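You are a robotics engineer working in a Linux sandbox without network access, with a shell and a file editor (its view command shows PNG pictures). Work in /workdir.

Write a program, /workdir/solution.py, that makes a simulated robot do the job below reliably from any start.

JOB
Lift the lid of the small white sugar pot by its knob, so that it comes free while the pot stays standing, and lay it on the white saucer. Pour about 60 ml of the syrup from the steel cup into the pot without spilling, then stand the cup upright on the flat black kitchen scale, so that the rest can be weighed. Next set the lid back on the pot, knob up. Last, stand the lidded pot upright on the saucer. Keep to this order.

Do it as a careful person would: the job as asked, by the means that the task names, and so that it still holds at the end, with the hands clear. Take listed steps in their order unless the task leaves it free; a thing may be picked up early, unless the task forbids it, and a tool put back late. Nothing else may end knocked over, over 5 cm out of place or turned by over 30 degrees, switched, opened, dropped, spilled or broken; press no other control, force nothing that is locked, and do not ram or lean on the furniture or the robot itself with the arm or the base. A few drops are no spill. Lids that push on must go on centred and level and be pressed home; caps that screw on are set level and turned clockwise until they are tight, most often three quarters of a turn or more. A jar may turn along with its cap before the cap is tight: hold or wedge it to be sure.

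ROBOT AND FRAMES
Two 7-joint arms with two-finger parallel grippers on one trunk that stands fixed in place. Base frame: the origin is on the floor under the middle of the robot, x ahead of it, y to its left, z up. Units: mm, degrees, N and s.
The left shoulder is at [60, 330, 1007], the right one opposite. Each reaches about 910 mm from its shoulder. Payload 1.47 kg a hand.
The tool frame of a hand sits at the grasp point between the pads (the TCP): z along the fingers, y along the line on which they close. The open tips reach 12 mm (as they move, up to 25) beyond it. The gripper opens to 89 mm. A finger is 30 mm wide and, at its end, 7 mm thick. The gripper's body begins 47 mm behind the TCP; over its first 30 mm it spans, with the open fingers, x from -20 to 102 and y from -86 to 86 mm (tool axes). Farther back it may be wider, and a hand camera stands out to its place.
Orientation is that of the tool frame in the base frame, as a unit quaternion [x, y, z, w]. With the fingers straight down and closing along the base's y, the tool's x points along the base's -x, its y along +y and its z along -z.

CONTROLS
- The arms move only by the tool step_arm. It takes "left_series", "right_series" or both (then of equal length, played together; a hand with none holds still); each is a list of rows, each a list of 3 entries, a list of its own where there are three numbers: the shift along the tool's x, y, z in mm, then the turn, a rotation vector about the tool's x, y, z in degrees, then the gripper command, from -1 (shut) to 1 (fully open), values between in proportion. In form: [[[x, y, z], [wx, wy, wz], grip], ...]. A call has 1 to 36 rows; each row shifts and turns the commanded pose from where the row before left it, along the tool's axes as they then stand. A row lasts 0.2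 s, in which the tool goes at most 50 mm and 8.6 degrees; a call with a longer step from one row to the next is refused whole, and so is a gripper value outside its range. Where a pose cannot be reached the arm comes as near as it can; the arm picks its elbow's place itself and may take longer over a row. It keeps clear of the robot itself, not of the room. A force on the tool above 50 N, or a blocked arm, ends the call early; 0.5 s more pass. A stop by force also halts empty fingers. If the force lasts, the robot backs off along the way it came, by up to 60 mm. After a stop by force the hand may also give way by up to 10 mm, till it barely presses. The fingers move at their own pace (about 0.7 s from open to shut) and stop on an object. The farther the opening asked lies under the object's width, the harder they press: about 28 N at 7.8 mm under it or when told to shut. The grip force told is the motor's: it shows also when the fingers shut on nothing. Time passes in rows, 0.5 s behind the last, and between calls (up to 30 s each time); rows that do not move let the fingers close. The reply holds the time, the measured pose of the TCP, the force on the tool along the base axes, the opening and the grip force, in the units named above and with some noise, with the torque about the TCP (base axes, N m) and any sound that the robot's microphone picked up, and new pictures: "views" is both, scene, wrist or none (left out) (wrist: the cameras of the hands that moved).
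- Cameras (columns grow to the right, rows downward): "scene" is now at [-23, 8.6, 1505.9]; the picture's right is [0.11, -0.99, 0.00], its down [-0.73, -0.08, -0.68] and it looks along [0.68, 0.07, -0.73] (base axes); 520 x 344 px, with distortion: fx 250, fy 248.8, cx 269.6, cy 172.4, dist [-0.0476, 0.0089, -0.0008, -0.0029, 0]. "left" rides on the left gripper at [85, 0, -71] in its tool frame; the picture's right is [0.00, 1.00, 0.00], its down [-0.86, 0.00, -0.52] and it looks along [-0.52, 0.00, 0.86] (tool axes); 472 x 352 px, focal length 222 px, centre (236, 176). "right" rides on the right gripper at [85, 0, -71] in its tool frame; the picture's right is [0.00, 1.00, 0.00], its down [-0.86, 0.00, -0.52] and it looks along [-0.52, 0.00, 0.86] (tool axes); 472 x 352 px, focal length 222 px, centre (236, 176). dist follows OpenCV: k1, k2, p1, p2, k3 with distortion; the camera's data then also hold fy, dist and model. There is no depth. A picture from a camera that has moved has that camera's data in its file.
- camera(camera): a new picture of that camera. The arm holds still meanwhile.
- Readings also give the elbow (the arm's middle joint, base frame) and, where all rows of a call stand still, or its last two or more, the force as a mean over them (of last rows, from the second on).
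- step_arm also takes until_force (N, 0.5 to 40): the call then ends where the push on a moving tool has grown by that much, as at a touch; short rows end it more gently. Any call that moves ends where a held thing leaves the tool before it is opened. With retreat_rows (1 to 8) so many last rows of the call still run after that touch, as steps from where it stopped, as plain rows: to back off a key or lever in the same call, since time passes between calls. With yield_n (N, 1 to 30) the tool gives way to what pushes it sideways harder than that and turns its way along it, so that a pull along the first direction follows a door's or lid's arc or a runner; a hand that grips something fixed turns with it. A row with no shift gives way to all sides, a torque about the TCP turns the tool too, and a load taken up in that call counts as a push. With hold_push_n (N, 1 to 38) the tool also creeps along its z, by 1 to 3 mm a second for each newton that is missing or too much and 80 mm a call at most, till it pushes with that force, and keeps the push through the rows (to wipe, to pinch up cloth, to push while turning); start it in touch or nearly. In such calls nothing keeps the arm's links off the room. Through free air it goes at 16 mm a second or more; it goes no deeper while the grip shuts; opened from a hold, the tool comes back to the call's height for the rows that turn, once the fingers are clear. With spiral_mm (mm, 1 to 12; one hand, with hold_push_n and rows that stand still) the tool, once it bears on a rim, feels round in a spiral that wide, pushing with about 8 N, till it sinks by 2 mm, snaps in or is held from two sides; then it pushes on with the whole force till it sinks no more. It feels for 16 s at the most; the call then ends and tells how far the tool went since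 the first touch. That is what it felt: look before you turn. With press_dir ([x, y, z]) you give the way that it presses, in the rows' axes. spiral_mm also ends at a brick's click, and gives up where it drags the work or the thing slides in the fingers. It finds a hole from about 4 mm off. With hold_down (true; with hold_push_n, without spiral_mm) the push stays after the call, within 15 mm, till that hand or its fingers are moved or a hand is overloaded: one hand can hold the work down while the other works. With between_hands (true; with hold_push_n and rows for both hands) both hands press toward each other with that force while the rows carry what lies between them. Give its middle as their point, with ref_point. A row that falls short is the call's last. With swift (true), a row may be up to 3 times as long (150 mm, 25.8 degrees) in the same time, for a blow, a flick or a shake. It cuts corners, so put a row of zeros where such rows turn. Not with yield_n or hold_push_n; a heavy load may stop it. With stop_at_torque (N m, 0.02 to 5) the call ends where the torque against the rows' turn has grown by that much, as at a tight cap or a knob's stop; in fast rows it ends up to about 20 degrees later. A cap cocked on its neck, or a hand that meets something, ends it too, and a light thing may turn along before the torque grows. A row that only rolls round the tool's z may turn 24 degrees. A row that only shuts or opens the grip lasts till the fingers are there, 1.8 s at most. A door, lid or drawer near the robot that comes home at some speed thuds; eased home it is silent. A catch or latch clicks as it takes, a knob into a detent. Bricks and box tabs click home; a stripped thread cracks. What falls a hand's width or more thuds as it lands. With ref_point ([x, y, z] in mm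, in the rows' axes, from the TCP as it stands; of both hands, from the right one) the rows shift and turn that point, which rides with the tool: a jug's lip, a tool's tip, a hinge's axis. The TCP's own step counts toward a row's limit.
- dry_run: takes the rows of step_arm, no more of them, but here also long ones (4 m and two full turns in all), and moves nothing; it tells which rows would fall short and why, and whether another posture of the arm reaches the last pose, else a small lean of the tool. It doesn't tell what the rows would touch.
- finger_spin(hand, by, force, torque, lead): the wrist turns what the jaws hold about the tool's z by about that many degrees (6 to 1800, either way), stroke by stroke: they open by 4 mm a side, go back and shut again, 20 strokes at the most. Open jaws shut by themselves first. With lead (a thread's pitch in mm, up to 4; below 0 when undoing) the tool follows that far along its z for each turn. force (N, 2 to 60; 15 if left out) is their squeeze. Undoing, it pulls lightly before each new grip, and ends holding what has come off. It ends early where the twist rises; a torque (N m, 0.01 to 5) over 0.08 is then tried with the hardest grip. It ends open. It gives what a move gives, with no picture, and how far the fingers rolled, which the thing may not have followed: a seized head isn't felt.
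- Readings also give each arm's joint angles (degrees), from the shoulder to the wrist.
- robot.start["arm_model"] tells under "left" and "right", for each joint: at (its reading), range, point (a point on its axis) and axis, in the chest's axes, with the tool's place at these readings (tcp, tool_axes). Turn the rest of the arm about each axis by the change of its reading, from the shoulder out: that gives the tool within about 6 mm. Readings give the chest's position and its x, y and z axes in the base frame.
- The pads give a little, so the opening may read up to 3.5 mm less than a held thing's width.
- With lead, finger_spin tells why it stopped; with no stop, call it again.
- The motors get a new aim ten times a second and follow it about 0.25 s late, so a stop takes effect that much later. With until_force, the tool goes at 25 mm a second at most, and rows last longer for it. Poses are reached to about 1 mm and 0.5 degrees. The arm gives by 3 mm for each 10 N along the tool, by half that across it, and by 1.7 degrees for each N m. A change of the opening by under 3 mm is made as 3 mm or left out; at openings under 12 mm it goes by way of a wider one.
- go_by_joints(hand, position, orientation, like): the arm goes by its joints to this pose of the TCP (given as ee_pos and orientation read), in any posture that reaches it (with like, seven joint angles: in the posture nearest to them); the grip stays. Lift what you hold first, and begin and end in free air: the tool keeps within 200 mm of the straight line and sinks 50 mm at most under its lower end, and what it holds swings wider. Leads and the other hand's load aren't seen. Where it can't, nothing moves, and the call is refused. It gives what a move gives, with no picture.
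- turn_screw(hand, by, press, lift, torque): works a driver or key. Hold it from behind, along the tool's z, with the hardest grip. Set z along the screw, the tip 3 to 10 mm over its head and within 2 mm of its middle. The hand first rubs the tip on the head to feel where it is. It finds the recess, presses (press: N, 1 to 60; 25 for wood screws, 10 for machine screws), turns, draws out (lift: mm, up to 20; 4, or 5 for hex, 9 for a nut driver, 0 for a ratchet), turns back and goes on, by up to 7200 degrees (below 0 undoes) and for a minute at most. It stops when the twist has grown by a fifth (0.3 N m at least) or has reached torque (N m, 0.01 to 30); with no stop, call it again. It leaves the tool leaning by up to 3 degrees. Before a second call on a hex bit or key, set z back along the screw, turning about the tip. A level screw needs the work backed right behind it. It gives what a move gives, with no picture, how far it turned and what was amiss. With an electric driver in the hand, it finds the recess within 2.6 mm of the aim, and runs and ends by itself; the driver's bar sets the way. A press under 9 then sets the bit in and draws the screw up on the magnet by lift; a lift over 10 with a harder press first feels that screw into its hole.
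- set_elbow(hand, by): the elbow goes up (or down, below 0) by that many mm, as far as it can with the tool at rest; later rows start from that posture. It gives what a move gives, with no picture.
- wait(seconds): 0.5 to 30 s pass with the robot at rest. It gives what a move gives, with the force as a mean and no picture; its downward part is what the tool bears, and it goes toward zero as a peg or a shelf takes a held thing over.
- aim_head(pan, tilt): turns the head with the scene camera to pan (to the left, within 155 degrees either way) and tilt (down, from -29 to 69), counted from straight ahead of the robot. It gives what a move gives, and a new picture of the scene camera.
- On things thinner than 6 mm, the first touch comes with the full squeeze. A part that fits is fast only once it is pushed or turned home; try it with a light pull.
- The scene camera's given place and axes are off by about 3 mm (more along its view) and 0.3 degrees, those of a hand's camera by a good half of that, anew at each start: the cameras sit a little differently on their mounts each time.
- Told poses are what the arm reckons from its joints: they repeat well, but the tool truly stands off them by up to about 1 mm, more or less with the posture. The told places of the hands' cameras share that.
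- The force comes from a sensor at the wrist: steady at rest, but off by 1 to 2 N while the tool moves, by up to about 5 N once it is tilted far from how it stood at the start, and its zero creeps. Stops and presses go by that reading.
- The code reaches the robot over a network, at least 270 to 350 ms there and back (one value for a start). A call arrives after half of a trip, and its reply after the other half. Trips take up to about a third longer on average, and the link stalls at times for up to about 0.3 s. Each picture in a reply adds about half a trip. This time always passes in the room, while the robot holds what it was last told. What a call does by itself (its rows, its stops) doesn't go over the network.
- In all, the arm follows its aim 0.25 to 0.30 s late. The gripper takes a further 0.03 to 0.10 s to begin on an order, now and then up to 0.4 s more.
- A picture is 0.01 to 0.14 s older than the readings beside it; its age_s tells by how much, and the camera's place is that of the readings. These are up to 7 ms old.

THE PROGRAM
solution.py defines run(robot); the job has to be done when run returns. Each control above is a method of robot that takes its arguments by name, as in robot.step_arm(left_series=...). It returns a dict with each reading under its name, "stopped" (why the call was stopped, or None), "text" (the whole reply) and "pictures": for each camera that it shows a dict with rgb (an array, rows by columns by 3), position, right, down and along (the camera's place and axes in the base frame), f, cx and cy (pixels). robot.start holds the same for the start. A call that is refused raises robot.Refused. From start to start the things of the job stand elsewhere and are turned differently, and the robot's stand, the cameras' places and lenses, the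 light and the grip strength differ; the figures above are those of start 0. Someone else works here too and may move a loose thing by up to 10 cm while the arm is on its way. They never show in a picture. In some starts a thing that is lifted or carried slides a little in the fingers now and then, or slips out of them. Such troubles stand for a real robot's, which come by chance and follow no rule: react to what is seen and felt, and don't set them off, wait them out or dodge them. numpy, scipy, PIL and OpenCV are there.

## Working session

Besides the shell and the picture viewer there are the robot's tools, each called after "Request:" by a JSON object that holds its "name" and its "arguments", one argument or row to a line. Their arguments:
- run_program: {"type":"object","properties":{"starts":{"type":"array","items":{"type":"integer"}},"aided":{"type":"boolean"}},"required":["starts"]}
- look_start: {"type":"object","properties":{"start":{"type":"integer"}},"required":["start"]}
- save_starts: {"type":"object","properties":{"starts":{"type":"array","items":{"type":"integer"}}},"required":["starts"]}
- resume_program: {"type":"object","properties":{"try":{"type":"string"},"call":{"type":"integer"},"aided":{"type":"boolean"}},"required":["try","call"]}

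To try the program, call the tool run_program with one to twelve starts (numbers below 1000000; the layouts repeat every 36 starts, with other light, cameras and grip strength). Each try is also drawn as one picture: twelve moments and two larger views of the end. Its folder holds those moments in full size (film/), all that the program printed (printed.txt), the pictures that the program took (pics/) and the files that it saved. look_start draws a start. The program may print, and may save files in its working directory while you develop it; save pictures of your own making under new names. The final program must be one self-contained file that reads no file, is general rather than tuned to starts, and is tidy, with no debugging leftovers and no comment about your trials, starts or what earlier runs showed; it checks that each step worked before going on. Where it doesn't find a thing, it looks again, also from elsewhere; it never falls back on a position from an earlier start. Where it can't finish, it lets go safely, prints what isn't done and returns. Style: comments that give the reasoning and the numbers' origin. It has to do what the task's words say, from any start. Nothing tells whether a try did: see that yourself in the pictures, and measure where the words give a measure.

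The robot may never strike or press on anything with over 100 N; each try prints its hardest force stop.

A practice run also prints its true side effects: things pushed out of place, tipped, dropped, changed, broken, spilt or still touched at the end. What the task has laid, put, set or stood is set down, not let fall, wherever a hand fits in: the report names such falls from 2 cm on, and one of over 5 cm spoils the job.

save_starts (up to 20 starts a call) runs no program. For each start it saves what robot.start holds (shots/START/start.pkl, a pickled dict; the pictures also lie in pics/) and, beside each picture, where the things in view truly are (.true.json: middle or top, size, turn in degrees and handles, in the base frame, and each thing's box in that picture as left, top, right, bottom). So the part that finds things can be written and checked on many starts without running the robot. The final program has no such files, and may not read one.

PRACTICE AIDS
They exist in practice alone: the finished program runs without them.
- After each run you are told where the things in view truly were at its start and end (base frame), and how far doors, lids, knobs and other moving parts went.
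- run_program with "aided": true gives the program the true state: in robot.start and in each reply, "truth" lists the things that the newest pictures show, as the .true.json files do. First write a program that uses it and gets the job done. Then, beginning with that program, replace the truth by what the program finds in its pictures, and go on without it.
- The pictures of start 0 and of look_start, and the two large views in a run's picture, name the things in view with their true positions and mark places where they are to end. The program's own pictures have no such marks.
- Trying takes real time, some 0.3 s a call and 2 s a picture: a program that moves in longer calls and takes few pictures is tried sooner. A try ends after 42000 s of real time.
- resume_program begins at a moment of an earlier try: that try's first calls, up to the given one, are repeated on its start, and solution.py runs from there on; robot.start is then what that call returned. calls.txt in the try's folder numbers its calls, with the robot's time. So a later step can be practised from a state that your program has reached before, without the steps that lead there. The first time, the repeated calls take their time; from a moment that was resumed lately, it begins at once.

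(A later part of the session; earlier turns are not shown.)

```bash
cd /workdir/dev; sed -n 401,900p p5_job.py; cat dev_tail.py; cat build.sh
```

```text
            self.keep_lid_alone(hand)
            names.add(hand.grasp.name)
        if not hand.slipped:
            self.succeeds(lambda: self.put_aside(hand))
        if hand.grasp:
            self.leave_here(hand)
        for name in sorted(names, reverse=True):    # the pot first, to tell the lid from it
            self.look_at(hand, name)

    def succeeds(self, action):
        try:
            action()
            return True
        except (Trouble, self.robot.Refused) as trouble:
            print("Trouble:", trouble)
            return False


def first_feasible(options, what):
    """Hand, grasp and heading of the cheapest option whose poses the arm can follow."""
    for cost, hand, grasp, heading, poses in sorted(options, key=lambda o: o[0])[:10]:
        if np.isfinite(cost) and hand.can_follow(poses):
            return hand, grasp, heading
    raise Trouble(f"no arm can take {what} where it has to go")


# ---------------------------------------------------------------- the job

WANTED, CLOSE_ENOUGH = 60.0, 3.0    # ml
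POUR_TILTS = (0, 20, 36, 52, 70)    # enough to try a pour out dry


def passes(a, b, point, distance):
    """Whether the straight way from a to b comes within distance of point."""
    return min(apart(p, point) for p in np.linspace(a[:2], b[:2], 30)) < distance


class Job(Handling):
    full = left_over = None    # syrup in the cup, at first and at the last look

    def find_everything(self):
        for hand, heading in zip(self.hands, (-5, 10)):
            hand.unfold(heading)
        self.things.poses.clear()
        self.overview(["cup", "saucer", "scale", "pot"])

    def fetch(self, name, make_grasp, support, height, last_look=45):
        """Takes a thing that is to stand on support, at height over its foot. Gives the hand."""
        def plan(hands):
            goal = self.things.foot(support) + height * UP
            return self.transfer_plan(name, make_grasp, goal, hands)

        hand = self.use(plan(self.hands)[0])
        if apart(self.things.foot(name), self.things.foot(support)) > 60:    # else it is covered
            self.look_at(hand, support)
        self.take(hand, name, plan, last_look)
        return hand

    def check_on_saucer(self, hand, name, within):
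        view = hand.view()
        if any(self.things.spot(view, n) is None for n in ("saucer", name)):
            raise Trouble(f"the {name} isn't to be seen on the saucer")
        if apart(self.things.foot(name), self.things.foot("saucer")) > within:
            raise Trouble(f"the {name} isn't in the middle of the saucer")

    def lid_to_saucer(self):
        def seat():
            return self.things.foot("saucer") + LID_ON_SAUCER * UP

        name = "lid" if "lid" in self.things.poses else "pot"
        hand = self.fetch(name, knob_grasp, "saucer", LID_ON_SAUCER)
        heading, view = self.bring(hand, "saucer", seat, 0)
        self.measure_held_lid(hand, view)
        self.put(hand, seat(), heading, 6)
        self.check_on_saucer(hand, "lid", 20)
        if not looks_open(self.look_at(hand, "pot"), self.things.poses["pot"]):
            raise Trouble("the pot isn't to be seen standing open")

    def lid_to_pot(self):
        def seat():
            return self.things.foot("pot") + LID_ON_POT * UP

        name = "lid" if "lid" in self.things.poses else "pot"
        hand = self.fetch(name, knob_grasp, "pot", LID_ON_POT)
        # The flange has under 2 mm of play, so further attempts aim a little to each side.
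        for aside, azimuth in ((0, 0), (1.3, 180), (1.3, 0), (1.3, 90), (1.3, -90)):
            heading, view = self.bring(hand, "pot", lambda: seat() + 18 * UP, 75)
            if self.things.leans("pot"):
                raise Trouble("the pot leans, and the lid would tip it")
            self.measure_held_lid(hand, view)
            over = self.lower(hand, seat() + aside * toward(heading + azimuth), heading)
            if over is not None and over < 3.2:    # on the rim it would stand 5 to 7 mm higher
                break
        else:
            raise Trouble("the lid doesn't sink into the pot")
        self.things.shapes["pot"] = LIDDED_POT
        self.let_go(hand)
        view = hand.view()
        if self.things.spot(view, "pot") is None or looks_open(view, self.things.poses["pot"]):
            raise Trouble("the lid isn't to be seen on the pot")

    def mend_fall(self):
        """After the pot has slipped, it may lean on the saucer, and its lid be askew or off."""
        things = self.things
        for shape, make_grasp in ((LIDDED_POT, knob_grasp), (OPEN_POT, rim_grasp)):
            if things.shapes["pot"] is shape and things.leans("pot"):
                hand = self.fetch("pot", make_grasp, "pot", 0)
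                self.put_aside(hand)
                self.look_at(hand, "pot")
        if things.shapes["pot"] is OPEN_POT:
            self.lid_to_pot()

    def pot_to_saucer(self):
        def seat():
            return self.things.foot("saucer") + WELL_Z * UP

        self.mend_fall()
        hand = self.fetch("pot", pot_grasp, "saucer", WELL_Z, 30)
        # Over the saucer's edge it has nothing level under it, so it crosses that in one move.
        clear, away = SAUCER_R + POT_BELLY_R + 10, (self.taken_from - seat()) * FLAT
        beside = seat() + away * clear / max(np.linalg.norm(away), clear)
        self.carry(hand, beside + 35 * UP, hand.heading_to(seat()), 11)
        heading, view = self.bring(hand, "saucer", seat, 20, 40)
        self.measure_held_lid(hand, view)
        self.put(hand, seat(), heading, 30)    # it may yet slide in the fingers
        self.check_on_saucer(hand, "pot", 10)

    def pour_pose(self, grasp, way, tilt, onset=50):
        """The hand's pose at a tilt; way is (heading, azimuth toward which the cup tilts).

        The cup starts upright beside the pot and leans in, so that well before the onset of the
        flow its lip is 2 mm past the pot's middle: stream and drips cling back along the wall.
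        It is always as low as clears the pot by 8 mm.
        """
        heading, azimuth = way
        d = toward(azimuth)
        lean = turn(tilt * np.cross(UP, d))
        back = np.interp(tilt, [0, onset - 14], [POT_BELLY_R + 14, -2])
        foot = self.things.foot("pot") - back * d - lean @ (CUP_R * d + CUP_HEIGHT * UP)
        lift = self.things.lift_needed(grasp.points_at(grasp.pose(foot, heading, lean)), 8, "cup")
        return grasp.pose(foot + lift * UP, heading, lean)

    def pour_ways(self, hand, grasp, cup):
        """Ways to pour as (cost, way, poses), best first.

        The cup tilts some 65 degrees off the hand's heading. Tilted ahead, it would swing back
        between the pads; straight to the side, drips would run over the lower finger.
        """
        pot, ways = self.things.foot("pot"), []
        for side, slant, off in itertools.product((1, -1), (65, 72, 50), span(40, 20)):
            azimuth = hand.heading_to(pot) + side * 90 + off
            way = azimuth - side * slant, azimuth
            poses = [self.pour_pose(grasp, way, tilt) for tilt in POUR_TILTS]
            start = grasp.thing_at(poses[0])[0]
            lip = grasp.body_at(poses[3])[:20, 2].min()
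            # Lifting the cup across the pot, to it or on to the scale, is best avoided.
            crossings = sum(passes(start, end, pot, 90) for end in (cup, self.things.pan()))
            cost = (reach_cost(hand, poses) + abs(slant - 66) / 2 + abs(off) / 8 + 8 * crossings
                    + (lip - COUNTER_Z - 85) / 3)
            ways.append((cost, way, poses))
        return sorted((w for w in ways if np.isfinite(w[0])), key=lambda w: w[0])

    def cup_plan(self, hands):
        """The hand, grasp and heading for the cup, tried out dry as far as the scale."""
        options, pan = [], self.things.pan()
        for hand, pitch in itertools.product(hands, (45, 38, 52, 58, 64)):
            grasp = cup_grasp(pitch)
            cost, heading = self.free_heading(hand, grasp, "cup")
            start = self.pose_on("cup", grasp, heading)
            end = grasp.pose(pan + 15 * UP, hand.heading_to(pan))
            cost += reach_cost(hand, [end]) + abs(pitch - 45) / 2
            if np.isfinite(cost):
                for more, _, poses in self.pour_ways(hand, grasp, self.things.foot("cup"))[:2]:
                    whole = [backed(start, 120), start, *poses, *poses[2::-2], end]
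                    options.append((cost + more, hand, grasp, heading, whole))
        return first_feasible(options, "the cup")

    def take_cup(self):
        hand = self.use(self.cup_plan(self.hands)[0])
        self.look_at(hand, "scale")
        self.take(hand, "cup", self.cup_plan, 60)
        return hand

    def read_held_cup(self, hand):
        """Measures the nearly upright cup in the hand, and the syrup in it."""
        for _ in range(4):
            self.robot.wait(seconds=1.5)    # the surface comes to rest
            foot, frame = hand.grasp.thing_at(hand.pose)
            expected = foot + CUP_HEIGHT * frame[:, 2]
            rim, axis, depth, *scores = read_cup(hand.view(), expected)
            if min(scores) < 0.4:
                continue
            hand.grasp.learn(hand.pose, rim - CUP_HEIGHT * axis, axis)
            # The rim is sought within 10 mm, so a fit near that bound may be a poor one.
            if axis[2] > np.cos(np.radians(4)) and np.linalg.norm(rim - expected) < 8:
                self.left_over = volume_at(depth)
                return
            self.carry(hand, foot, azimuth_of(frame[:, 0]))    # makes up for the slide or swing
        raise Trouble("the syrup's level can't be read")

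    def still_in_place(self, hand, slack):
        """Whether the tilted cup's rim is within slack mm of its place, and the pot under it."""
        view = hand.view().without(hand.grasp.body_at(hand.pose))
        foot, frame = hand.grasp.thing_at(hand.pose)
        rim = foot + CUP_HEIGHT * frame[:, 2]
        seen, score = find_rim(view, rim, frame[:, 2], 5)
        return (score > 0.4 and np.linalg.norm(seen - rim) < slack
                and looks_open(view, self.things.poses["pot"], 4))

    def tip(self, hand, way, last_tilt, slack):
        """Tilts the cup to last_tilt and back, checking on the way. Tells whether it got there."""
        grasp, onset = hand.grasp, tilt_keeping(self.left_over)

        def lean(start, end, speed, spin):
            tilts = np.linspace(start, end, int(abs(end - start) / 2) + 2)[1:]
            hand.move([self.pour_pose(grasp, way, t, onset) for t in tilts], speed, spin)

        tilt, fine = onset - 7, True
        lean(0, tilt, 12, 3)
        # About 3 degrees (15 ml) between two looks, slowly, so that the stream stays thin.
        for goal in np.linspace(onset, last_tilt, int((last_tilt - onset) / 3) + 2)[1:]:
            fine = self.still_in_place(hand, slack)
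            if not fine:
                break
            lean(tilt, goal, 4, 0.7)
            tilt = goal
        if fine:
            self.robot.wait(seconds=4.0)    # the stream runs out
        lean(tilt, onset - 10, 10, 4)
        self.robot.wait(seconds=1.5)        # the last drop falls while the lip is over the pot
        lean(onset - 10, 0, 12, 3)
        return fine

    def beside_pot(self, hand):
        """Brings the upright cup to where the pour starts, with the pot in sight. Gives the way."""
        for _ in range(4):
            ways = self.pour_ways(hand, hand.grasp, hand.grasp.thing_at(hand.pose)[0])
            _, way, poses = next((w for w in ways[:6] if hand.can_follow(w[2])), (0, None, None))
            if way is None:
                raise Trouble("the pot is out of reach for pouring")
            self.carry(hand, hand.grasp.thing_at(poses[0])[0], way[0], 14)
            view = hand.view().without(hand.grasp.body_at(hand.pose))
            self.things.notice_moves(view, "pot")
            off = self.things.spot(view, "pot", 0.4)
            if off is None:
                self.bring(hand, "pot", lambda: self.things.foot("pot"), 110, 14)
            elif off < 6:
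                return way
        raise Trouble("the pot doesn't stay in its place")

    def syrup_to_pot(self):
        """Pours by the model, reads the level, and tops up by what is missing."""
        hand = self.take_cup()
        way, bias = None, 0.0
        # Each mm that the rim shifts in the fingers is about a degree of swing, or 4 ml.
        for slack in (1.8, 2.5, 3, 4, 4, 4, 4):
            if way is None:
                way = self.beside_pot(hand)
                self.read_held_cup(hand)
            if self.full is None:
                self.full = self.left_over
            rest = max(self.full - WANTED, 0)
            if self.left_over < rest + CLOSE_ENOUGH:
                return
            before = hand.grasp.axes
            got_there = self.tip(hand, way, tilt_keeping(rest) + bias, slack)
            self.read_held_cup(hand)
            # What is left tells how far the tilt is off the model, unless the cup has swung.
            if not got_there:
                way = None
            elif Rotation.from_matrix(before.T @ hand.grasp.axes).magnitude() < np.radians(2.5):
                bias += min(tilt_keeping(rest) - tilt_keeping(self.left_over), 1.5)
        raise Trouble("the pouring doesn't get done")

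    def cup_to_scale(self):
        things = self.things
        hand = next((h for h in self.hands if h.grasp), None) or self.take_cup()
        heading, _ = self.bring(hand, "scale", things.pan, 35, 14)
        self.read_held_cup(hand)
        self.put(hand, things.pan(), heading, 8)
        view = self.look_at(hand, "scale")
        # Within 35 mm, the cup's whole foot is on the 140 mm pan.
        if things.spot(view, "cup") is None or apart(things.foot("cup"), things.pan()) > 35:
            raise Trouble("the cup isn't to be seen on the scale's pan")

    def attempt(self, step):
        """Runs a step, up to five times, freeing the hands between; tells whether it got done."""
        for _ in range(5):
            if self.succeeds(step):
                return True
            for hand in self.hands:
                if hand.grasp:
                    self.succeeds(lambda: self.free_hand(hand))
                self.succeeds(hand.park)
        return False

    def work(self):
        steps = [("finding the things", self.find_everything),
                 ("laying the lid on the saucer", self.lid_to_saucer),
                 ("pouring the syrup", self.syrup_to_pot),
                 ("standing the cup on the scale", self.cup_to_scale),
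                 ("setting the lid on the pot", self.lid_to_pot),
                 ("standing the pot on the saucer", self.pot_to_saucer)]
        while steps and self.attempt(steps[0][1]):
            steps.pop(0)
        for hand in self.hands:
            self.succeeds(hand.park)
        if steps:
            print("Not done:", ", ".join(what for what, _ in steps))
        else:
            print(f"Done, with about {self.full - self.left_over:.0f} ml poured.")


def run(robot):
    Job(robot).work()


# ---- dev logging only
import time as _time, functools as _ft, pickle as _pk
np.set_printoptions(precision=1, suppress=True, linewidth=200)
_T = {'t': 0, 'truth': {}, 'n': 0, 'pic': 0, 'rec': [], 'now': {}}
_NAMES = {'pot': 'sugar bowl', 'lid': 'sugar bowl lid', 'cup': 'steel grounds cup', 'saucer': 'saucer', 'scale': 'kitchen scale'}
def _tr(name):
    t = _T['now'].get(_NAMES.get(name))
    return '' if not t else f" T{[round(v) for v in t['centre'][:2]]+[round(t['foot_top_z'][0])]}t{t['tilt']}"
def _log(*a): print(f"{_T['t']:.0f}s c{_T['n']} p{_T['pic']}", *a)
class _Spy:
    def __init__(s, r): s._r = r; s.start = r.start; s.Refused = r.Refused
    def __getattr__(s, k):
        f = getattr(s._r, k)
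        def g(**kw):
            o = f(**kw); _T['n'] += 1; _T['t'] = o.get('t', _T['t']); _T['pic'] += len(o.get('pictures') or {})
            if o.get('pictures'):
                _T['now'] = {t['name']: t for t in o.get('truth') or []}
                held = [h.grasp.name for h in _T['job'].hands if h.grasp]
                for n, full in _NAMES.items():
                    a, b = _T['truth'].get(full), _T['now'].get(full)
                    if a and b and n not in _T.get('held', []) + held and not (n == 'lid' and 'pot' in _T.get('held', []) + held) and apart(a['centre'], b['centre']) > 3:
                        _log('MOVED', n, a['centre'], b['centre'], 'tilt', b['tilt'])
                _T['held'] = held
                _T['truth'].update(_T['now'])
            if o.get('stopped') and 'as much as' not in o['stopped']: _log('STOP', o['stopped'])
            if k == 'dry_run' and 'short' in o['text']: _log('dry', o['text'][:200])
            if k in ('step_arm', 'go_by_joints', 'set_elbow'):
                h = kw.get('hand') or ('left' if 'left_series' in kw else 'right'); _T.setdefault('q', []).append(f"c{_T['n']} {h[0]} {[round(v) for v in o[h + '_ee_pos']]} q {[round(v) for v in o[h + '_joint angles']]} w {o[h + '_width']} F {o[h + '_wrist_force']}" + (' '+k) * (k != 'step_arm'))
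            for key in o:
                if 'sound' in key or 'heard' in key: _log('SOUND', key, o[key])
            for h in ('left', 'right'):
                if h + '_elbow' in o and o[h + '_elbow'][2] < 1060: _log('LOW ELBOW', h, o[h + '_elbow'])
            return o
        return g
def _wrap(cls, name, fmt):
    f = getattr(cls, name) if cls else globals()[name]
    def g(*a, **k):
        r = f(*a, **k)
        m = fmt(r, *a, **k)
        if m: _log(name, m)
        return r
    setattr(cls, name, g) if cls else globals().__setitem__(name, g)
_S = {}
_wrap(Hand, 'read', lambda r, h, rep: setattr(h, 'reply', rep))
_wrap(Handling, '__init__', lambda r, s, robot: _T.__setitem__('job', s))
def _vw(r, h):
    j = _T['job']
    _T['rec'].append(dict(pic=_T['pic'], side=h.side, width=h.width, mount=h.mount_error, pose=h.pose, truth=_T['now'], poses=dict(j.things.poses), open=j.things.shapes['pot'] is OPEN_POT,
        grasp=h.grasp and (h.grasp.name, h.grasp.axes, h.grasp.offset, h.grasp.body_at(h.pose)), force=h.reply[h.side + '_wrist_force']))
_wrap(Hand, 'view', _vw)
_wrap(None, 'settle', lambda r, v, sh, p, slack, need=.6: _S.__setitem__('l', _S.get('l', []) + [(*r, sh)]))
def _sp(r, s, v, name, need=.6, sure=0):
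    l = [x for x in _S.pop('l', []) if x[3] is s.shapes[name]]
    m = [x for x in l if np.array_equal(x[0], s.poses[name])] or sorted(l, key=lambda x: -x[1])
    t = _T['now'].get(_NAMES[name]); e = f" err {apart(t['centre'], s.poses[name]):.1f}" if t else ''
    return f"{name}{'(other)' if sure else ''} off {r if r is None else round(r,1)} {s.poses[name][:4]}{np.degrees(s.poses[name][4:]) if s.poses[name][4] else ''} sc {m[0][1]:.2f} seen {m[0][2]:.2f}" + _tr(name) + e
_wrap(None, 'settle_leaning', lambda r, v, sh, *a: _S.__setitem__('l', _S.get('l', []) + [(*r, 9, sh)]))
_wrap(Things, 'spot', _sp)
_wrap(None, 'looks_open', lambda r, v, p, sl=0: __import__('sys')._getframe(2).f_code.co_name != 'without_twins' and not sl and f"{r} {darker_inside(v, ring(p[None,:3]+POT_HEIGHT*UP, POT_MOUTH_R - 0.7)[0], p[None,:3]+POT_HEIGHT*UP, 2.5)[0]:.2f}")
_wrap(Job, 'overview', lambda r, s, *a, **k: (_S.clear(), ' '.join(f'{n}{p[:4]}' for n, p in s.things.poses.items()))[1])
_wrap(Job, 'lower', lambda r, s, h, g, *a: f"{h.grasp.name} over {r if r is None else round(r,1)} dxy {(h.grasp.thing_at(h.pose)[0]-g)[:2]} F {h.reply[h.side+'_wrist_force']} w {h.width}")
_wrap(Job, 'take', lambda r, s, h, *a, **k: f"{h.side} {h.grasp.name} w {h.width} gf {h.reply[h.side+'_gripper_force']} pitch {np.degrees(np.arccos(-h.pose[1][2,2])):.0f} spare {h.spare_reach(h.pose):.0f} q {h.reply[h.side+'_joint angles']} mount {h.mount_error}")
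_wrap(None, 'find_held_lid', lambda r, v, foot, sunk: f"shift {r[0]-foot} sc {r[1]:.2f} foot {r[0]} w {[h.width for h in _T['job'].hands if h.grasp]}" + _tr('lid'))
_wrap(None, 'read_cup', lambda r, v, rim: f"shift {r[0]-rim} tilt {np.degrees(r[1][:2])} depth {r[2]:.1f} V {volume_at(r[2]):.1f} sc {r[3]:.2f} {r[4]:.2f} foot {r[0]-CUP_HEIGHT*r[1]}" + _tr('cup'))
_wrap(None, 'find_rim', lambda r, v, rim, ax, slack: _S.__setitem__('rim', f"rim {np.linalg.norm(r[0]-rim):.1f} sc {r[1]:.2f} tilt {np.degrees(np.arccos(ax[2])):.1f}"))
_wrap(Job, 'still_in_place', lambda r, s, h, sl: f"{r} {_S['rim']} pot {_S['d']:.2f} lip z {h.grasp.body_at(h.pose)[:20,2].min():.0f} q6 {h.reply[h.side+'_joint angles'][5]}" + _tr('cup'))
_wrap(Job, 'tip', lambda r, s, h, way, t, sl: f"{r} way {np.array(way)} radial {h.heading_to(s.things.poses['pot']):.0f} to {t:.1f}")
_wrap(None, 'darker_inside', lambda r, *a: _S.__setitem__('d', r.max()))
_wrap(Hand, 'grip', lambda r, h, c: c < 0 and f"w {h.width} z {h.pose[0][2]}")
_wrap(Hand, 'rise', lambda r, h, *a, **k: a[0] != 10 and f"{a} {r} z {h.pose[0][2]} w {h.width}")
_ti = Trouble.__init__
Trouble.__init__ = lambda s, *a: (_ti(s, *a), _log('TROUBLE', *a))[0]
_run = run
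def run(robot):
    import io, contextlib, traceback
    buf = io.StringIO()
    with contextlib.redirect_stdout(buf):
        try: _run(_Spy(robot))
        except Exception: print(traceback.format_exc())
    open('q.log', 'w').write('\n'.join(_T.get('q', []))); open('dev.log', 'w').write(buf.getvalue()); _pk.dump(_T['rec'], open('rec.pkl', 'wb'))
    for l in buf.getvalue().splitlines():
        if 'TROUBLE' in l or 'MOVED' in l or not (l[:1].isdigit() or l.startswith('Trouble')): print(l[:130])
#!/bin/bash
cd /workdir/dev
cat p1_head.py p2_see.py p3_cup.py p4_arm.py p5_job.py > ../solution.py
[ "$1" = dev ] && cat dev_tail.py >> ../solution.py
python3 -c "exec(open('../solution.py').read())" && wc -l ../solution.py
```

```bash
cd /workdir; ls; ls runs | tail -14; cut -c1-200 runs/022_start123454/dev.log | head -90
```

```text
dev
pics
runs
shots
solution.py
start0
tabul.py
021_start80
021_start81
022_start1018
022_start123454
022_start2030
022_start3004
022_start4015
022_start5020
022_start555555
022_start6036
022_start7052
022_start777778
022_start80080
022_start90017
11s c7 p3 overview cup[705.9 -88.3 900.   -0.6] saucer[770.3 423.4 900.   -0.3] scale[ 708.3 -270.   900.    -0.1] pot[756.5 105.3 900.   -1.1]
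31s c11 p4 spot saucer off 8.2 [775.2 416.8 900.    0. ] sc 0.94 seen 1.00 T[775, 418, 900]t0 err 1.2
35s c14 p5 spot pot off 6.7 [759.5  99.3 900.    0. ] sc 0.78 seen 1.00 T[760, 100, 900]t0 err 0.9
38s c16 p6 spot pot off 2.1 [761.3  98.2 900.    0. ] sc 0.67 seen 1.00 T[760, 100, 900]t0 err 2.2
42s c18 p7 spot pot off None [761.3  98.2 900.    0. ] sc 0.41 seen 1.00 T[760, 100, 900]t0 err 2.2
47s c22 p8 spot pot off 1.5 [759.8  98.5 900.    0. ] sc 0.86 seen 1.00 T[760, 100, 900]t0 err 1.6
50s c24 p9 spot pot off 1.7 [761.5  98.1 900.    0. ] sc 0.68 seen 1.00 T[760, 100, 900]t0 err 2.4
54s c26 p10 spot pot off None [761.5  98.1 900.    0. ] sc 0.35 seen 1.00 T[760, 100, 900]t0 err 2.4
59s c30 p11 spot pot off 1.8 [759.7  98.6 900.    0. ] sc 0.83 seen 1.00 T[760, 100, 900]t0 err 1.4
62s c32 p12 spot pot off 1.4 [761.1  98.6 900.    0. ] sc 0.68 seen 1.00 T[760, 100, 900]t0 err 1.8
66s c34 p13 spot pot off None [761.1  98.6 900.    0. ] sc 0.41 seen 1.00 T[760, 100, 900]t0 err 1.8
71s c38 p14 spot pot off 1.5 [759.7  98.6 900.    0. ] sc 0.83 seen 1.00 T[760, 100, 900]t0 err 1.4
74s c40 p15 spot pot off 1.7 [761.4  98.3 900.    0. ] sc 0.69 seen 1.00 T[760, 100, 900]t0 err 2.2
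78s c42 p16 spot pot off None [761.4  98.3 900.    0. ] sc 0.37 seen 1.00 T[760, 100, 900]t0 err 2.2
82s c43 p16 TROUBLE couldn't take the lid
Trouble: couldn't take the lid
90s c47 p17 spot saucer off 0.1 [775.2 416.9 900.    0. ] sc 0.91 seen 1.00 T[775, 418, 900]t0 err 1.1
94s c50 p18 spot pot off 2.0 [759.4  98.7 900.    0. ] sc 0.83 seen 1.00 T[760, 100, 900]t0 err 1.5
96s c52 p19 spot pot off 2.0 [761.4  98.3 900.    0. ] sc 0.68 seen 1.00 T[760, 100, 900]t0 err 2.2
101s c54 p20 spot pot off None [761.4  98.3 900.    0. ] sc 0.40 seen 1.00 T[760, 100, 900]t0 err 2.2
106s c58 p21 spot pot off 1.8 [759.8  99.1 900.    0. ] sc 0.82 seen 1.00 T[760, 100, 900]t0 err 0.9
108s c60 p22 spot pot off 1.8 [761.5  98.5 900.    0. ] sc 0.67 seen 1.00 T[760, 100, 900]t0 err 2.1
112s c62 p23 spot pot off None [761.5  98.5 900.    0. ] sc 0.40 seen 1.00 T[760, 100, 900]t0 err 2.1
118s c66 p24 spot pot off 2.0 [759.5  98.6 900.    0. ] sc 0.82 seen 1.00 T[760, 100, 900]t0 err 1.5
120s c68 p25 spot pot off 1.8 [761.3  98.7 900.    0. ] sc 0.67 seen 1.00 T[760, 100, 900]t0 err 1.9
125s c70 p26 spot pot off None [761.3  98.7 900.    0. ] sc 0.38 seen 1.00 T[760, 100, 900]t0 err 1.9
130s c74 p27 spot pot off 1.5 [759.9  98.7 900.    0. ] sc 0.82 seen 1.00 T[760, 100, 900]t0 err 1.3
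132s c76 p28 spot pot off 1.4 [761.2  98.8 900.    0. ] sc 0.70 seen 1.00 T[760, 100, 900]t0 err 1.7
137s c78 p29 spot pot off None [761.2  98.8 900.    0. ] sc 0.38 seen 1.00 T[760, 100, 900]t0 err 1.7
140s c79 p29 TROUBLE couldn't take the lid
Trouble: couldn't take the lid
148s c83 p30 spot saucer off 0.1 [775.4 416.9 900.    0. ] sc 0.94 seen 1.00 T[775, 418, 900]t0 err 1.2
152s c86 p31 spot pot off 1.6 [759.6  99.  900.    0. ] sc 0.84 seen 1.00 T[760, 100, 900]t0 err 1.1
155s c88 p32 spot pot off 1.7 [761.2  98.5 900.    0. ] sc 0.70 seen 1.00 T[760, 100, 900]t0 err 1.9
159s c90 p33 spot pot off None [761.2  98.5 900.    0. ] sc 0.39 seen 1.00 T[760, 100, 900]t0 err 1.9
164s c94 p34 spot pot off 1.5 [759.7  98.8 900.    0. ] sc 0.85 seen 1.00 T[760, 100, 900]t0 err 1.2
167s c96 p35 spot pot off 1.6 [761.3  98.3 900.    0. ] sc 0.69 seen 1.00 T[760, 100, 900]t0 err 2.1
171s c98 p36 spot pot off None [761.3  98.3 900.    0. ] sc 0.37 seen 1.00 T[760, 100, 900]t0 err 2.1
176s c102 p37 spot pot off 1.5 [759.8  98.8 900.    0. ] sc 0.83 seen 1.00 T[760, 100, 900]t0 err 1.2
179s c104 p38 spot pot off 1.6 [761.5  98.6 900.    0. ] sc 0.67 seen 1.00 T[760, 100, 900]t0 err 2.0
183s c106 p39 spot pot off None [761.5  98.6 900.    0. ] sc 0.37 seen 1.00 T[760, 100, 900]t0 err 2.0
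189s c110 p40 spot pot off 1.5 [760.   98.8 900.    0. ] sc 0.83 seen 1.00 T[760, 100, 900]t0 err 1.2
191s c112 p41 spot pot off 1.4 [761.3  98.5 900.    0. ] sc 0.71 seen 1.00 T[760, 100, 900]t0 err 2.0
195s c114 p42 spot pot off None [761.3  98.5 900.    0. ] sc 0.38 seen 1.00 T[760, 100, 900]t0 err 2.0
199s c115 p42 TROUBLE couldn't take the lid
Trouble: couldn't take the lid
208s c119 p43 spot saucer off 0.4 [775.1 417.2 900.    0. ] sc 0.93 seen 1.00 T[775, 418, 900]t0 err 0.8
213s c122 p44 spot pot off 1.5 [759.9  98.8 900.    0. ] sc 0.82 seen 1.00 T[760, 100, 900]t0 err 1.2
216s c124 p45 spot pot off 1.4 [761.3  98.6 900.    0. ] sc 0.67 seen 1.00 T[760, 100, 900]t0 err 1.9
220s c126 p46 spot pot off None [761.3  98.6 900.    0. ] sc 0.37 seen 1.00 T[760, 100, 900]t0 err 1.9
225s c130 p47 spot pot off 1.5 [759.8  98.7 900.    0. ] sc 0.83 seen 1.00 T[760, 100, 900]t0 err 1.3
228s c132 p48 spot pot off 1.5 [761.3  98.4 900.    0. ] sc 0.69 seen 1.00 T[760, 100, 900]t0 err 2.0
232s c134 p49 spot pot off None [761.3  98.4 900.    0. ] sc 0.38 seen 1.00 T[760, 100, 900]t0 err 2.0
237s c138 p50 spot pot off 1.9 [759.5  98.7 900.    0. ] sc 0.82 seen 1.00 T[760, 100, 900]t0 err 1.4
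240s c140 p51 spot pot off 1.9 [761.4  98.4 900.    0. ] sc 0.70 seen 1.00 T[760, 100, 900]t0 err 2.1
244s c142 p52 spot pot off None [761.4  98.4 900.    0. ] sc 0.39 seen 1.00 T[760, 100, 900]t0 err 2.1
249s c146 p53 spot pot off 1.7 [759.6  98.5 900.    0. ] sc 0.83 seen 1.00 T[760, 100, 900]t0 err 1.6
252s c148 p54 spot pot off 1.8 [761.4  98.7 900.    0. ] sc 0.69 seen 1.00 T[760, 100, 900]t0 err 1.9
256s c150 p55 spot pot off None [761.4  98.7 900.    0. ] sc 0.41 seen 1.00 T[760, 100, 900]t0 err 1.9
260s c151 p55 TROUBLE couldn't take the lid
Trouble: couldn't take the lid
268s c155 p56 spot saucer off 0.2 [775.2 417.  900.    0. ] sc 0.92 seen 1.00 T[775, 418, 900]t0 err 1.0
272s c158 p57 spot pot off 1.8 [759.6  99.  900.    0. ] sc 0.83 seen 1.00 T[760, 100, 900]t0 err 1.1
275s c160 p58 spot pot off 1.9 [761.3  98.2 900.    0. ] sc 0.65 seen 1.00 T[760, 100, 900]t0 err 2.2
280s c162 p59 spot pot off 0.7 [761.3  98.9 900.    0. ] sc 0.45 seen 1.00 T[760, 100, 900]t0 err 1.7
284s c164 p59 grip w 19.1 z 1006.6
286s c165 p59 take left lid w 19.1 gf 28.0 pitch 25 spare 50 q [34.3, 37.7, -25.2, 67.7, 19.5, 53.3, -9.0] mount [-0.4  0.4  2.9]
293s c168 p60 spot saucer off 0.3 [775.3 416.8 900.    0. ] sc 0.88 seen 0.72 T[775, 418, 900]t0 err 1.2
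293s c168 p60 find_held_lid shift [-1.7 -0.6  0.2] sc 0.77 foot [774.3 416.6 933.2] w [19.1] T[774, 417, 933]t1
300s c170 p60 lower lid over 0.3 dxy [0.9 0.4] F [2.4, -0.3, 0.6] w 19.1
306s c174 p61 spot saucer off 0.3 [775.5 417.1 900.    0. ] sc 0.93 seen 1.00 T[775, 418, 900]t0 err 1.0
306s c174 p61 spot lid off 0.6 [775.8 416.5 906.1   0. ] sc 0.76 seen 1.00 T[776, 417, 906]t0 err 0.5
309s c176 p62 spot pot off 1.5 [759.8  98.8 900.    0. ] sc 0.85 seen 1.00 T[760, 100, 900]t0 err 1.2
309s c176 p62 looks_open True 0.97
314s c179 p63 spot scale off 2.0 [ 709.6 -271.6  900.    -0.1] sc 0.93 seen 0.96 T[710, -270, 900]t0 err 1.6
318s c182 p64 spot cup off 8.6 [711.1 -95.1 900.    0. ] sc 0.93 seen 1.00 T[711, -94, 900]t0 err 1.1
321s c184 p65 spot cup off 0.2 [711. -95. 900.   0.] sc 0.96 seen 1.00 T[711, -94, 900]t0 err 1.0
326s c186 p66 spot cup off 0.3 [711.2 -94.9 900.    0. ] sc 0.95 seen 0.71 T[711, -94, 900]t0 err 0.9
328s c187 p66 grip w 68.9 z 943.8
330s c188 p66 take left cup w 68.9 gf 28.0 pitch 58 spare 133 q [35.2, 37.4, -3.8, 97.8, -6.5, -13.3, 7.9] mount [-0.4  0.4  2.9]
334s c191 p67 spot pot off 1.2 [760.7  99.7 900.    0. ] sc 0.56 seen 0.78 T[760, 100, 900]t0 err 0.8
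337s c193 p68 read_cup shift [-0.1 -0.1  0.4] tilt [-1.   0.2] depth 36.2 V 150.5 sc 0.98 0.91 foot [731.7   6.9 917.2] T[730, 8, 916]t0
343s c195 p69 still_in_place True rim 0.9 sc 1.00 tilt 41.1 pot 0.96 lip z 1021 q6 9.9 T[743, 49, 955]t41
348s c197 p70 still_in_place True rim 1.4 sc 1.00 tilt 50.4 pot 0.92 lip z 1008 q6 11.8 T[742, 49, 950]t51
350s c199 p71 still_in_place True rim 0.7 sc 1.00 tilt 53.2 pot 0.89 lip z 1006 q6 13.6 T[743, 49, 952]t54
352s c201 p72 still_in_place True rim 0.8 sc 1.00 tilt 55.3 pot 0.84 lip z 1005 q6 13.8 T[742, 49, 953]t56
355s c203 p73 still_in_place True rim 0.7 sc 0.99 tilt 57.8 pot 0.77 lip z 1002 q6 15.4 T[743, 49, 954]t58
371s c208 p73 tip True way [ 6.7 71.7] radial -18 to 60.2
374s c210 p74 read_cup shift [-0.2 -0.1 -0.1] tilt [0.2 0.3] depth 52.6 V 95.1 sc 0.99 0.92 foot [730.    9.3 907.3] T[730, 10, 906]t1
380s c212 p75 still_in_place True rim 0.9 sc 1.00 tilt 51.9 pot 0.91 lip z 1008 q6 10.3 T[743, 48, 952]t52
```

```bash
cd /workdir; cut -c1-200 runs/022_start6036/dev.log | sed -n 14,60p; sed -n 20,50p runs/022_start6036/q.log
```

```text
65s c30 p10 looks_open True 0.97
65s c31 p10 dry right hand would fall short: row 5, 6, 7, 8, 9 (row 5: the arm would meet the other arm; short by 19.0 mm and 10.0 degrees; another posture of the arm reaches the last pose)
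70s c34 p11 spot scale off 0.7 [ 559.5 -218.4  900.     0.3] sc 0.98 seen 1.00 T[559, -220, 900]t0 err 1.6
75s c37 p12 spot cup off 0.8 [577.4  52.  900.    0. ] sc 0.98 seen 1.00 T[577, 50, 900]t0 err 2.0
77s c39 p13 spot cup off 0.3 [577.7  52.  900.    0. ] sc 0.97 seen 1.00 T[577, 50, 900]t0 err 2.1
82s c41 p14 spot cup off 0.6 [578.2  52.2 900.    0. ] sc 0.99 seen 0.60 T[577, 50, 900]t0 err 2.5
84s c42 p14 grip w 69.9 z 949.6
86s c43 p14 take left cup w 69.9 gf 27.4 pitch 45 spare 267 q [11.3, 5.1, 21.5, 124.9, -69.7, 26.8, 91.8] mount [ 2.3 -0.9 -1.8]
88s c46 p15 spot pot off 0.8 [609.6 151.8 900.    0. ] sc 0.66 seen 0.95 T[609, 150, 900]t0 err 1.9
91s c48 p16 read_cup shift [-0.2  0.4  0. ] tilt [1.7 0.1] depth 36.4 V 150.0 sc 0.96 0.89 foot [576.9  61.9 914.8] T[577, 60, 915]t0
97s c50 p17 still_in_place False rim 5.0 sc 0.35 tilt 41.0 pot 0.35 lip z 1018 q6 12.6 T[592, 92, 936]t36
105s c53 p17 TROUBLE the left arm fell short
Trouble: the left arm fell short
110s c55 p17 lower cup over 10.8 dxy [-1.5 -0.3] F [-0.8, 0.3, -1.7] w 71.3
118s c60 p18 spot cup off 0.8 [576.   17.5 900.    0. ] sc 0.95 seen 1.00 T[575, 16, 900]t0 err 1.8
130s c64 p19 spot scale off 0.3 [ 559.3 -218.2  900.     0.2] sc 0.98 seen 1.00 T[559, -220, 900]t0 err 1.9
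135s c67 p20 spot cup off 0.5 [576.4  17.8 900.    0. ] sc 0.98 seen 1.00 T[575, 16, 900]t0 err 2.2
137s c69 p21 spot cup off 0.1 [576.4  17.8 900.    0. ] sc 0.97 seen 1.00 T[575, 16, 900]t0 err 2.3
142s c71 p22 spot cup off 0.2 [576.4  18.  900.    0. ] sc 0.98 seen 0.58 T[575, 16, 900]t0 err 2.4
144s c72 p22 grip w 69.7 z 948.6
146s c73 p22 take left cup w 69.7 gf 27.9 pitch 45 spare 278 q [-5.4, 8.6, 30.0, 129.3, -51.1, -2.2, 43.2] mount [ 2.3 -0.9 -1.8]
150s c76 p23 spot pot off 0.1 [609.5 151.9 900.    0. ] sc 0.63 seen 0.95 T[609, 150, 900]t0 err 1.9
153s c78 p24 read_cup shift [ 0.2  0.4 -0.5] tilt [-0.7  0.2] depth 36.8 V 148.7 sc 0.96 0.89 foot [581.6  61.1 916.7] T[580, 59, 916]t0
159s c80 p25 still_in_place True rim 1.5 sc 0.94 tilt 41.4 pot 0.94 lip z 1017 q6 16.9 T[592, 99, 944]t42
163s c82 p26 still_in_place True rim 0.5 sc 0.94 tilt 51.6 pot 0.85 lip z 1004 q6 23.4 T[592, 99, 942]t52
166s c84 p27 still_in_place True rim 0.8 sc 0.94 tilt 54.6 pot 0.82 lip z 1002 q6 25.7 T[593, 99, 943]t55
168s c86 p28 still_in_place True rim 0.8 sc 0.95 tilt 57.4 pot 0.77 lip z 1000 q6 27.7 T[591, 99, 944]t58
184s c91 p28 tip True way [ 7. 72.] radial -18 to 60.3
187s c93 p29 read_cup shift [ 0.6  0.7 -0. ] tilt [0.7 0. ] depth 53.6 V 91.9 sc 0.96 0.89 foot [580.1  61.4 907.4] T[580, 59, 907]t1
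194s c95 p30 spot scale off 0.3 [ 559.4 -217.9  900.     0. ] sc 0.93 seen 0.79 T[559, -220, 900]t0 err 2.1
197s c97 p31 read_cup shift [ 0.5 -2.4 -0.7] tilt [ 0.1 -1.6] depth 53.1 V 93.5 sc 1.00 0.91 foot [ 518.  -191.3  930.8] T[517, -194, 930]t2
204s c99 p31 lower cup over -0.6 dxy [ 0.6 -1.1] F [-0.3, 0.0, 0.3] w 68.3
225s c106 p32 spot scale off 0.3 [ 559.4 -218.2  900.     0.2] sc 0.98 seen 1.00 T[559, -220, 900]t0 err 1.9
225s c106 p32 spot cup off 0.5 [ 541.1 -217.5  918.     0. ] sc 0.87 seen 1.00 T[540, -221, 918]t0 err 3.7
230s c109 p33 spot pot off 0.8 [608.7 151.6 900.    0. ] sc 0.92 seen 1.00 T[609, 150, 900]t0 err 1.6
233s c112 p34 spot lid off 0.3 [476.8 399.  906.3   0. ] sc 0.82 seen 1.00 T[477, 398, 906]t0 err 1.0
236s c114 p35 spot lid off 0.4 [477.1 399.3 906.3   0. ] sc 0.93 seen 1.00 T[477, 398, 906]t0 err 1.3
240s c116 p36 spot lid off 0.2 [477.3 399.3 906.3   0. ] sc 0.81 seen 1.00 T[477, 398, 906]t0 err 1.3
243s c117 p36 grip w 19.7 z 955.3
244s c118 p36 take left lid w 19.7 gf 27.9 pitch 25 spare 360 q [-11.7, -24.9, 2.2, 150.7, 3.1, 29.3, -2.9] mount [ 2.3 -0.9 -1.8]
249s c120 p37 spot pot off 0.5 [608.4 151.9 900.    0. ] sc 0.76 seen 0.86 T[609, 150, 900]t0 err 2.0
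249s c120 p37 find_held_lid shift [-0.5  0.7 -0.6] sc 0.64 foot [538.4 174.8 975.6] w [19.7] T[538, 173, 975]t1
256s c122 p37 lower lid over -0.6 dxy [0.4 0.9] F [-0.5, 0.7, 0.2] w 19.7
262s c126 p38 spot pot off 0.2 [608.5 152.  900.    0. ] sc 0.84 seen 1.00 T[609, 150, 900]t0 err 2.1
262s c126 p38 looks_open False 0.02
267s c129 p39 spot saucer off 0.2 [475.  398.9 900.    0. ] sc 0.89 seen 1.00 T[476, 398, 900]t0 err 1.4
271s c132 p40 spot pot off 0.5 [609. 152. 900.   0.] sc 0.88 seen 1.00 T[609, 150, 900]t0 err 2.0
c36 l [481, 49, 1033] q [17, -15, 22, 135, -46, 32, 76] w 88.3 F [-0.8, 0.7, 0.8]
c38 l [524, 51, 992] q [13, -5, 23, 131, -58, 28, 85] w 88.3 F [-0.8, 0.7, 0.6]
c40 l [566, 52, 950] q [12, 6, 21, 125, -72, 27, 94] w 88.3 F [-0.6, 0.8, 0.3]
c42 l [566, 52, 950] q [12, 6, 21, 125, -72, 27, 94] w 69.9 F [-1.0, 0.8, 0.5]
c43 l [566, 52, 960] q [11, 5, 22, 125, -70, 27, 92] w 69.9 F [-0.2, 0.8, -2.2]
c45 l [568, 60, 964] q [12, 5, 22, 124, -67, 32, 93] w 69.9 F [-0.1, 0.9, -2.2]
c49 l [583, 104, 1018] q [20, -4, 4, 130, 40, 13, 11] w 71.6 F [0.3, 0.6, -2.1]
c51 l [584, 105, 1022] q [19, -4, 5, 130, 33, 13, 16] w 71.6 F [-0.2, 0.3, -2.9]
c53 l [571, 60, 963] q [12, 6, 22, 124, -71, 32, 98] w 71.6 F [0.3, 3.2, 5.1]
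c54 l [566, 24, 960] q [-2, 9, 25, 128, -63, -4, 54] w 71.3 F [0.9, 1.6, 4.3]
c55 l [565, 24, 960] q [-2, 9, 25, 128, -62, -4, 54] w 71.3 F [-0.8, 0.3, -1.7]
c56 l [564, 23, 960] q [-2, 9, 25, 128, -63, -4, 55] w 88.3 F [-0.4, 0.8, 0.0]
c57 l [549, 32, 976] q [-29, 3, 56, 136, -32, -4, 27] w 88.3 F [-0.2, 0.5, 0.8]
c58 l [490, 69, 1043] q [-1, -23, 35, 143, 44, 13, -33] w 88.3 F [0.7, 0.7, 0.7]
c59 l [533, 44, 1115] q [-22, -7, 50, 107, 8, 53, -6] w 88.3 F [0.0, -0.1, -0.2]
c61 l [422, 500, 1249] q [-41, -44, 9, 126, 14, 52, -10] w 88.3 F [-0.3, 0.9, 0.0]
c63 l [526, -180, 1114] q [12, 36, 59, 67, -38, 68, 17] w 88.3 F [0.0, 0.2, -0.6]
c66 l [493, 67, 1034] q [-97, 28, 128, 140, -59, 20, 44] w 88.3 F [-0.1, 1.2, 0.5]
c68 l [530, 45, 992] q [-86, 10, 112, 136, -52, 4, 42] w 88.3 F [-0.4, 0.3, 0.1]
c70 l [566, 23, 949] q [2, 10, 22, 128, -61, -4, 53] w 88.3 F [-0.1, 0.0, 0.1]
c72 l [566, 24, 949] q [2, 10, 22, 128, -61, -4, 53] w 69.7 F [-0.5, 0.1, 0.3]
c73 l [566, 24, 959] q [-5, 9, 30, 129, -51, -2, 43] w 69.7 F [-0.5, 0.3, -3.0]
c75 l [569, 60, 966] q [13, 5, 21, 124, -66, 32, 93] w 69.7 F [-0.5, 0.5, -2.0]
c79 l [583, 104, 1018] q [17, -4, 7, 129, 42, 17, 9] w 69.7 F [0.1, 0.0, -2.6]
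c81 l [584, 106, 1015] q [17, -3, 4, 127, 61, 23, -5] w 69.7 F [0.0, 0.4, -2.1]
c83 l [584, 106, 1016] q [16, -2, 3, 127, 65, 26, -7] w 69.7 F [-0.2, 0.2, -2.4]
c85 l [583, 107, 1016] q [16, -2, 2, 127, 70, 28, -10] w 69.7 F [-0.2, 0.4, -1.9]
c87 l [584, 108, 1018] q [16, -2, 2, 126, 72, 30, -11] w 69.7 F [-0.4, 0.0, -1.8]
c89 l [583, 104, 1023] q [16, -4, 8, 129, 36, 16, 14] w 69.7 F [0.1, 0.6, -1.8]
c91 l [568, 59, 957] q [13, 6, 21, 123, -66, 32, 93] w 69.7 F [-0.2, 0.8, -1.4]
c94 l [509, -183, 981] q [12, 24, 37, 108, -52, 11, 40] w 68.9 F [0.0, 0.2, -1.8]
```

```bash
cd /workdir/dev; cat recs.py; cat pics.py; ls ../runs/022_start123454/pics | head -20; python3 pics.py 3 022_start123454:5,6,7
```

```text
import glob,pickle,os
from vt import *
exec(open('/workdir/dev/p1_head.py').read()+open('/workdir/dev/p2_see.py').read()+open('/workdir/dev/p3_cup.py').read())
np.set_printoptions(precision=1,suppress=True,linewidth=200)
NAMES={'pot': 'sugar bowl', 'lid': 'sugar bowl lid', 'cup': 'steel grounds cup', 'saucer': 'saucer', 'scale': 'kitchen scale'}
def recs(pat='010_*'):
    for d in sorted(glob.glob('/workdir/runs/'+pat)):
        if not os.path.exists(d+'/rec.pkl'): continue
        files=[f for f in sorted(glob.glob(d+'/pics/*.png'),key=lambda f:int(f.split('/')[-1].split('_')[0])) if '/000_' not in f]
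        for r in pickle.load(open(d+'/rec.pkl','rb')):
            r['file']=files[r['pic']-1]; r['run']=d.split('/')[-1]; r['held']=r['grasp'] and r['grasp'][0]
            r['T']={n:np.array([*r['truth'][f]['centre'][:2],r['truth'][f]['foot_top_z'][0]],float) for n,f in NAMES.items() if f in r['truth']}
            yield r
def view(r,mask=True):
    v=View(load(r['file']),r['width'],r['mount'])
    if mask and r['grasp']: v.hide(r['grasp'][3])
    return v
def draw(v,sh,pose,col=(0,255,0),im=None,s=4):
    if im is None: im=cv2.resize(v.picture['rgb'],None,fx=s,fy=s,interpolation=cv2.INTER_CUBIC)
    P,T,W=sh.outline(v,pose[None])
    for (x,y),w in zip(v.project(P[0])*s,W[0]):
        if w: cv2.circle(im,(int(x),int(y)),2,col,-1)
    return im
def crop(v,im,pose,h,s=4,r=300):
    x,y=np.clip((v.project(pose[:3]+h*UP)*s).astype(int),0,[472*s,352*s]); im=np.pad(im,((r,r),(r,r),(0,0))); return im[y:y+2*r,x:x+2*r]
from recs import *
import sys
ims=[]
for a in sys.argv[2:]:
    run,ns=a.split(':')
    files=[f for f in sorted(glob.glob(f'/workdir/runs/{run}/pics/*.png'),key=lambda f:int(f.split('/')[-1].split('_')[0])) if '/000_' not in f]
    for n in ns.split(','):
        im=cv2.resize(load(files[int(n)-1])['rgb'],(566,422),interpolation=cv2.INTER_CUBIC); cv2.putText(im,run[4:]+' p'+n,(5,20),0,.6,(0,255,0),2); ims.append(im)
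c=int(sys.argv[1])
while len(ims)%c: ims.append(0*ims[0])
save(np.vstack([np.hstack(ims[i:i+c]) for i in range(0,len(ims),c)]))
000_left.json
000_left.png
000_right.json
000_right.png
000_scene.json
000_scene.png
006_scene.json
006_scene.png
007_left.json
007_left.png
008_right.json
008_right.png
014_left.json
014_left.png
017_left.json
017_left.png
020_left.json
020_left.png
022_left.json
022_left.png
```

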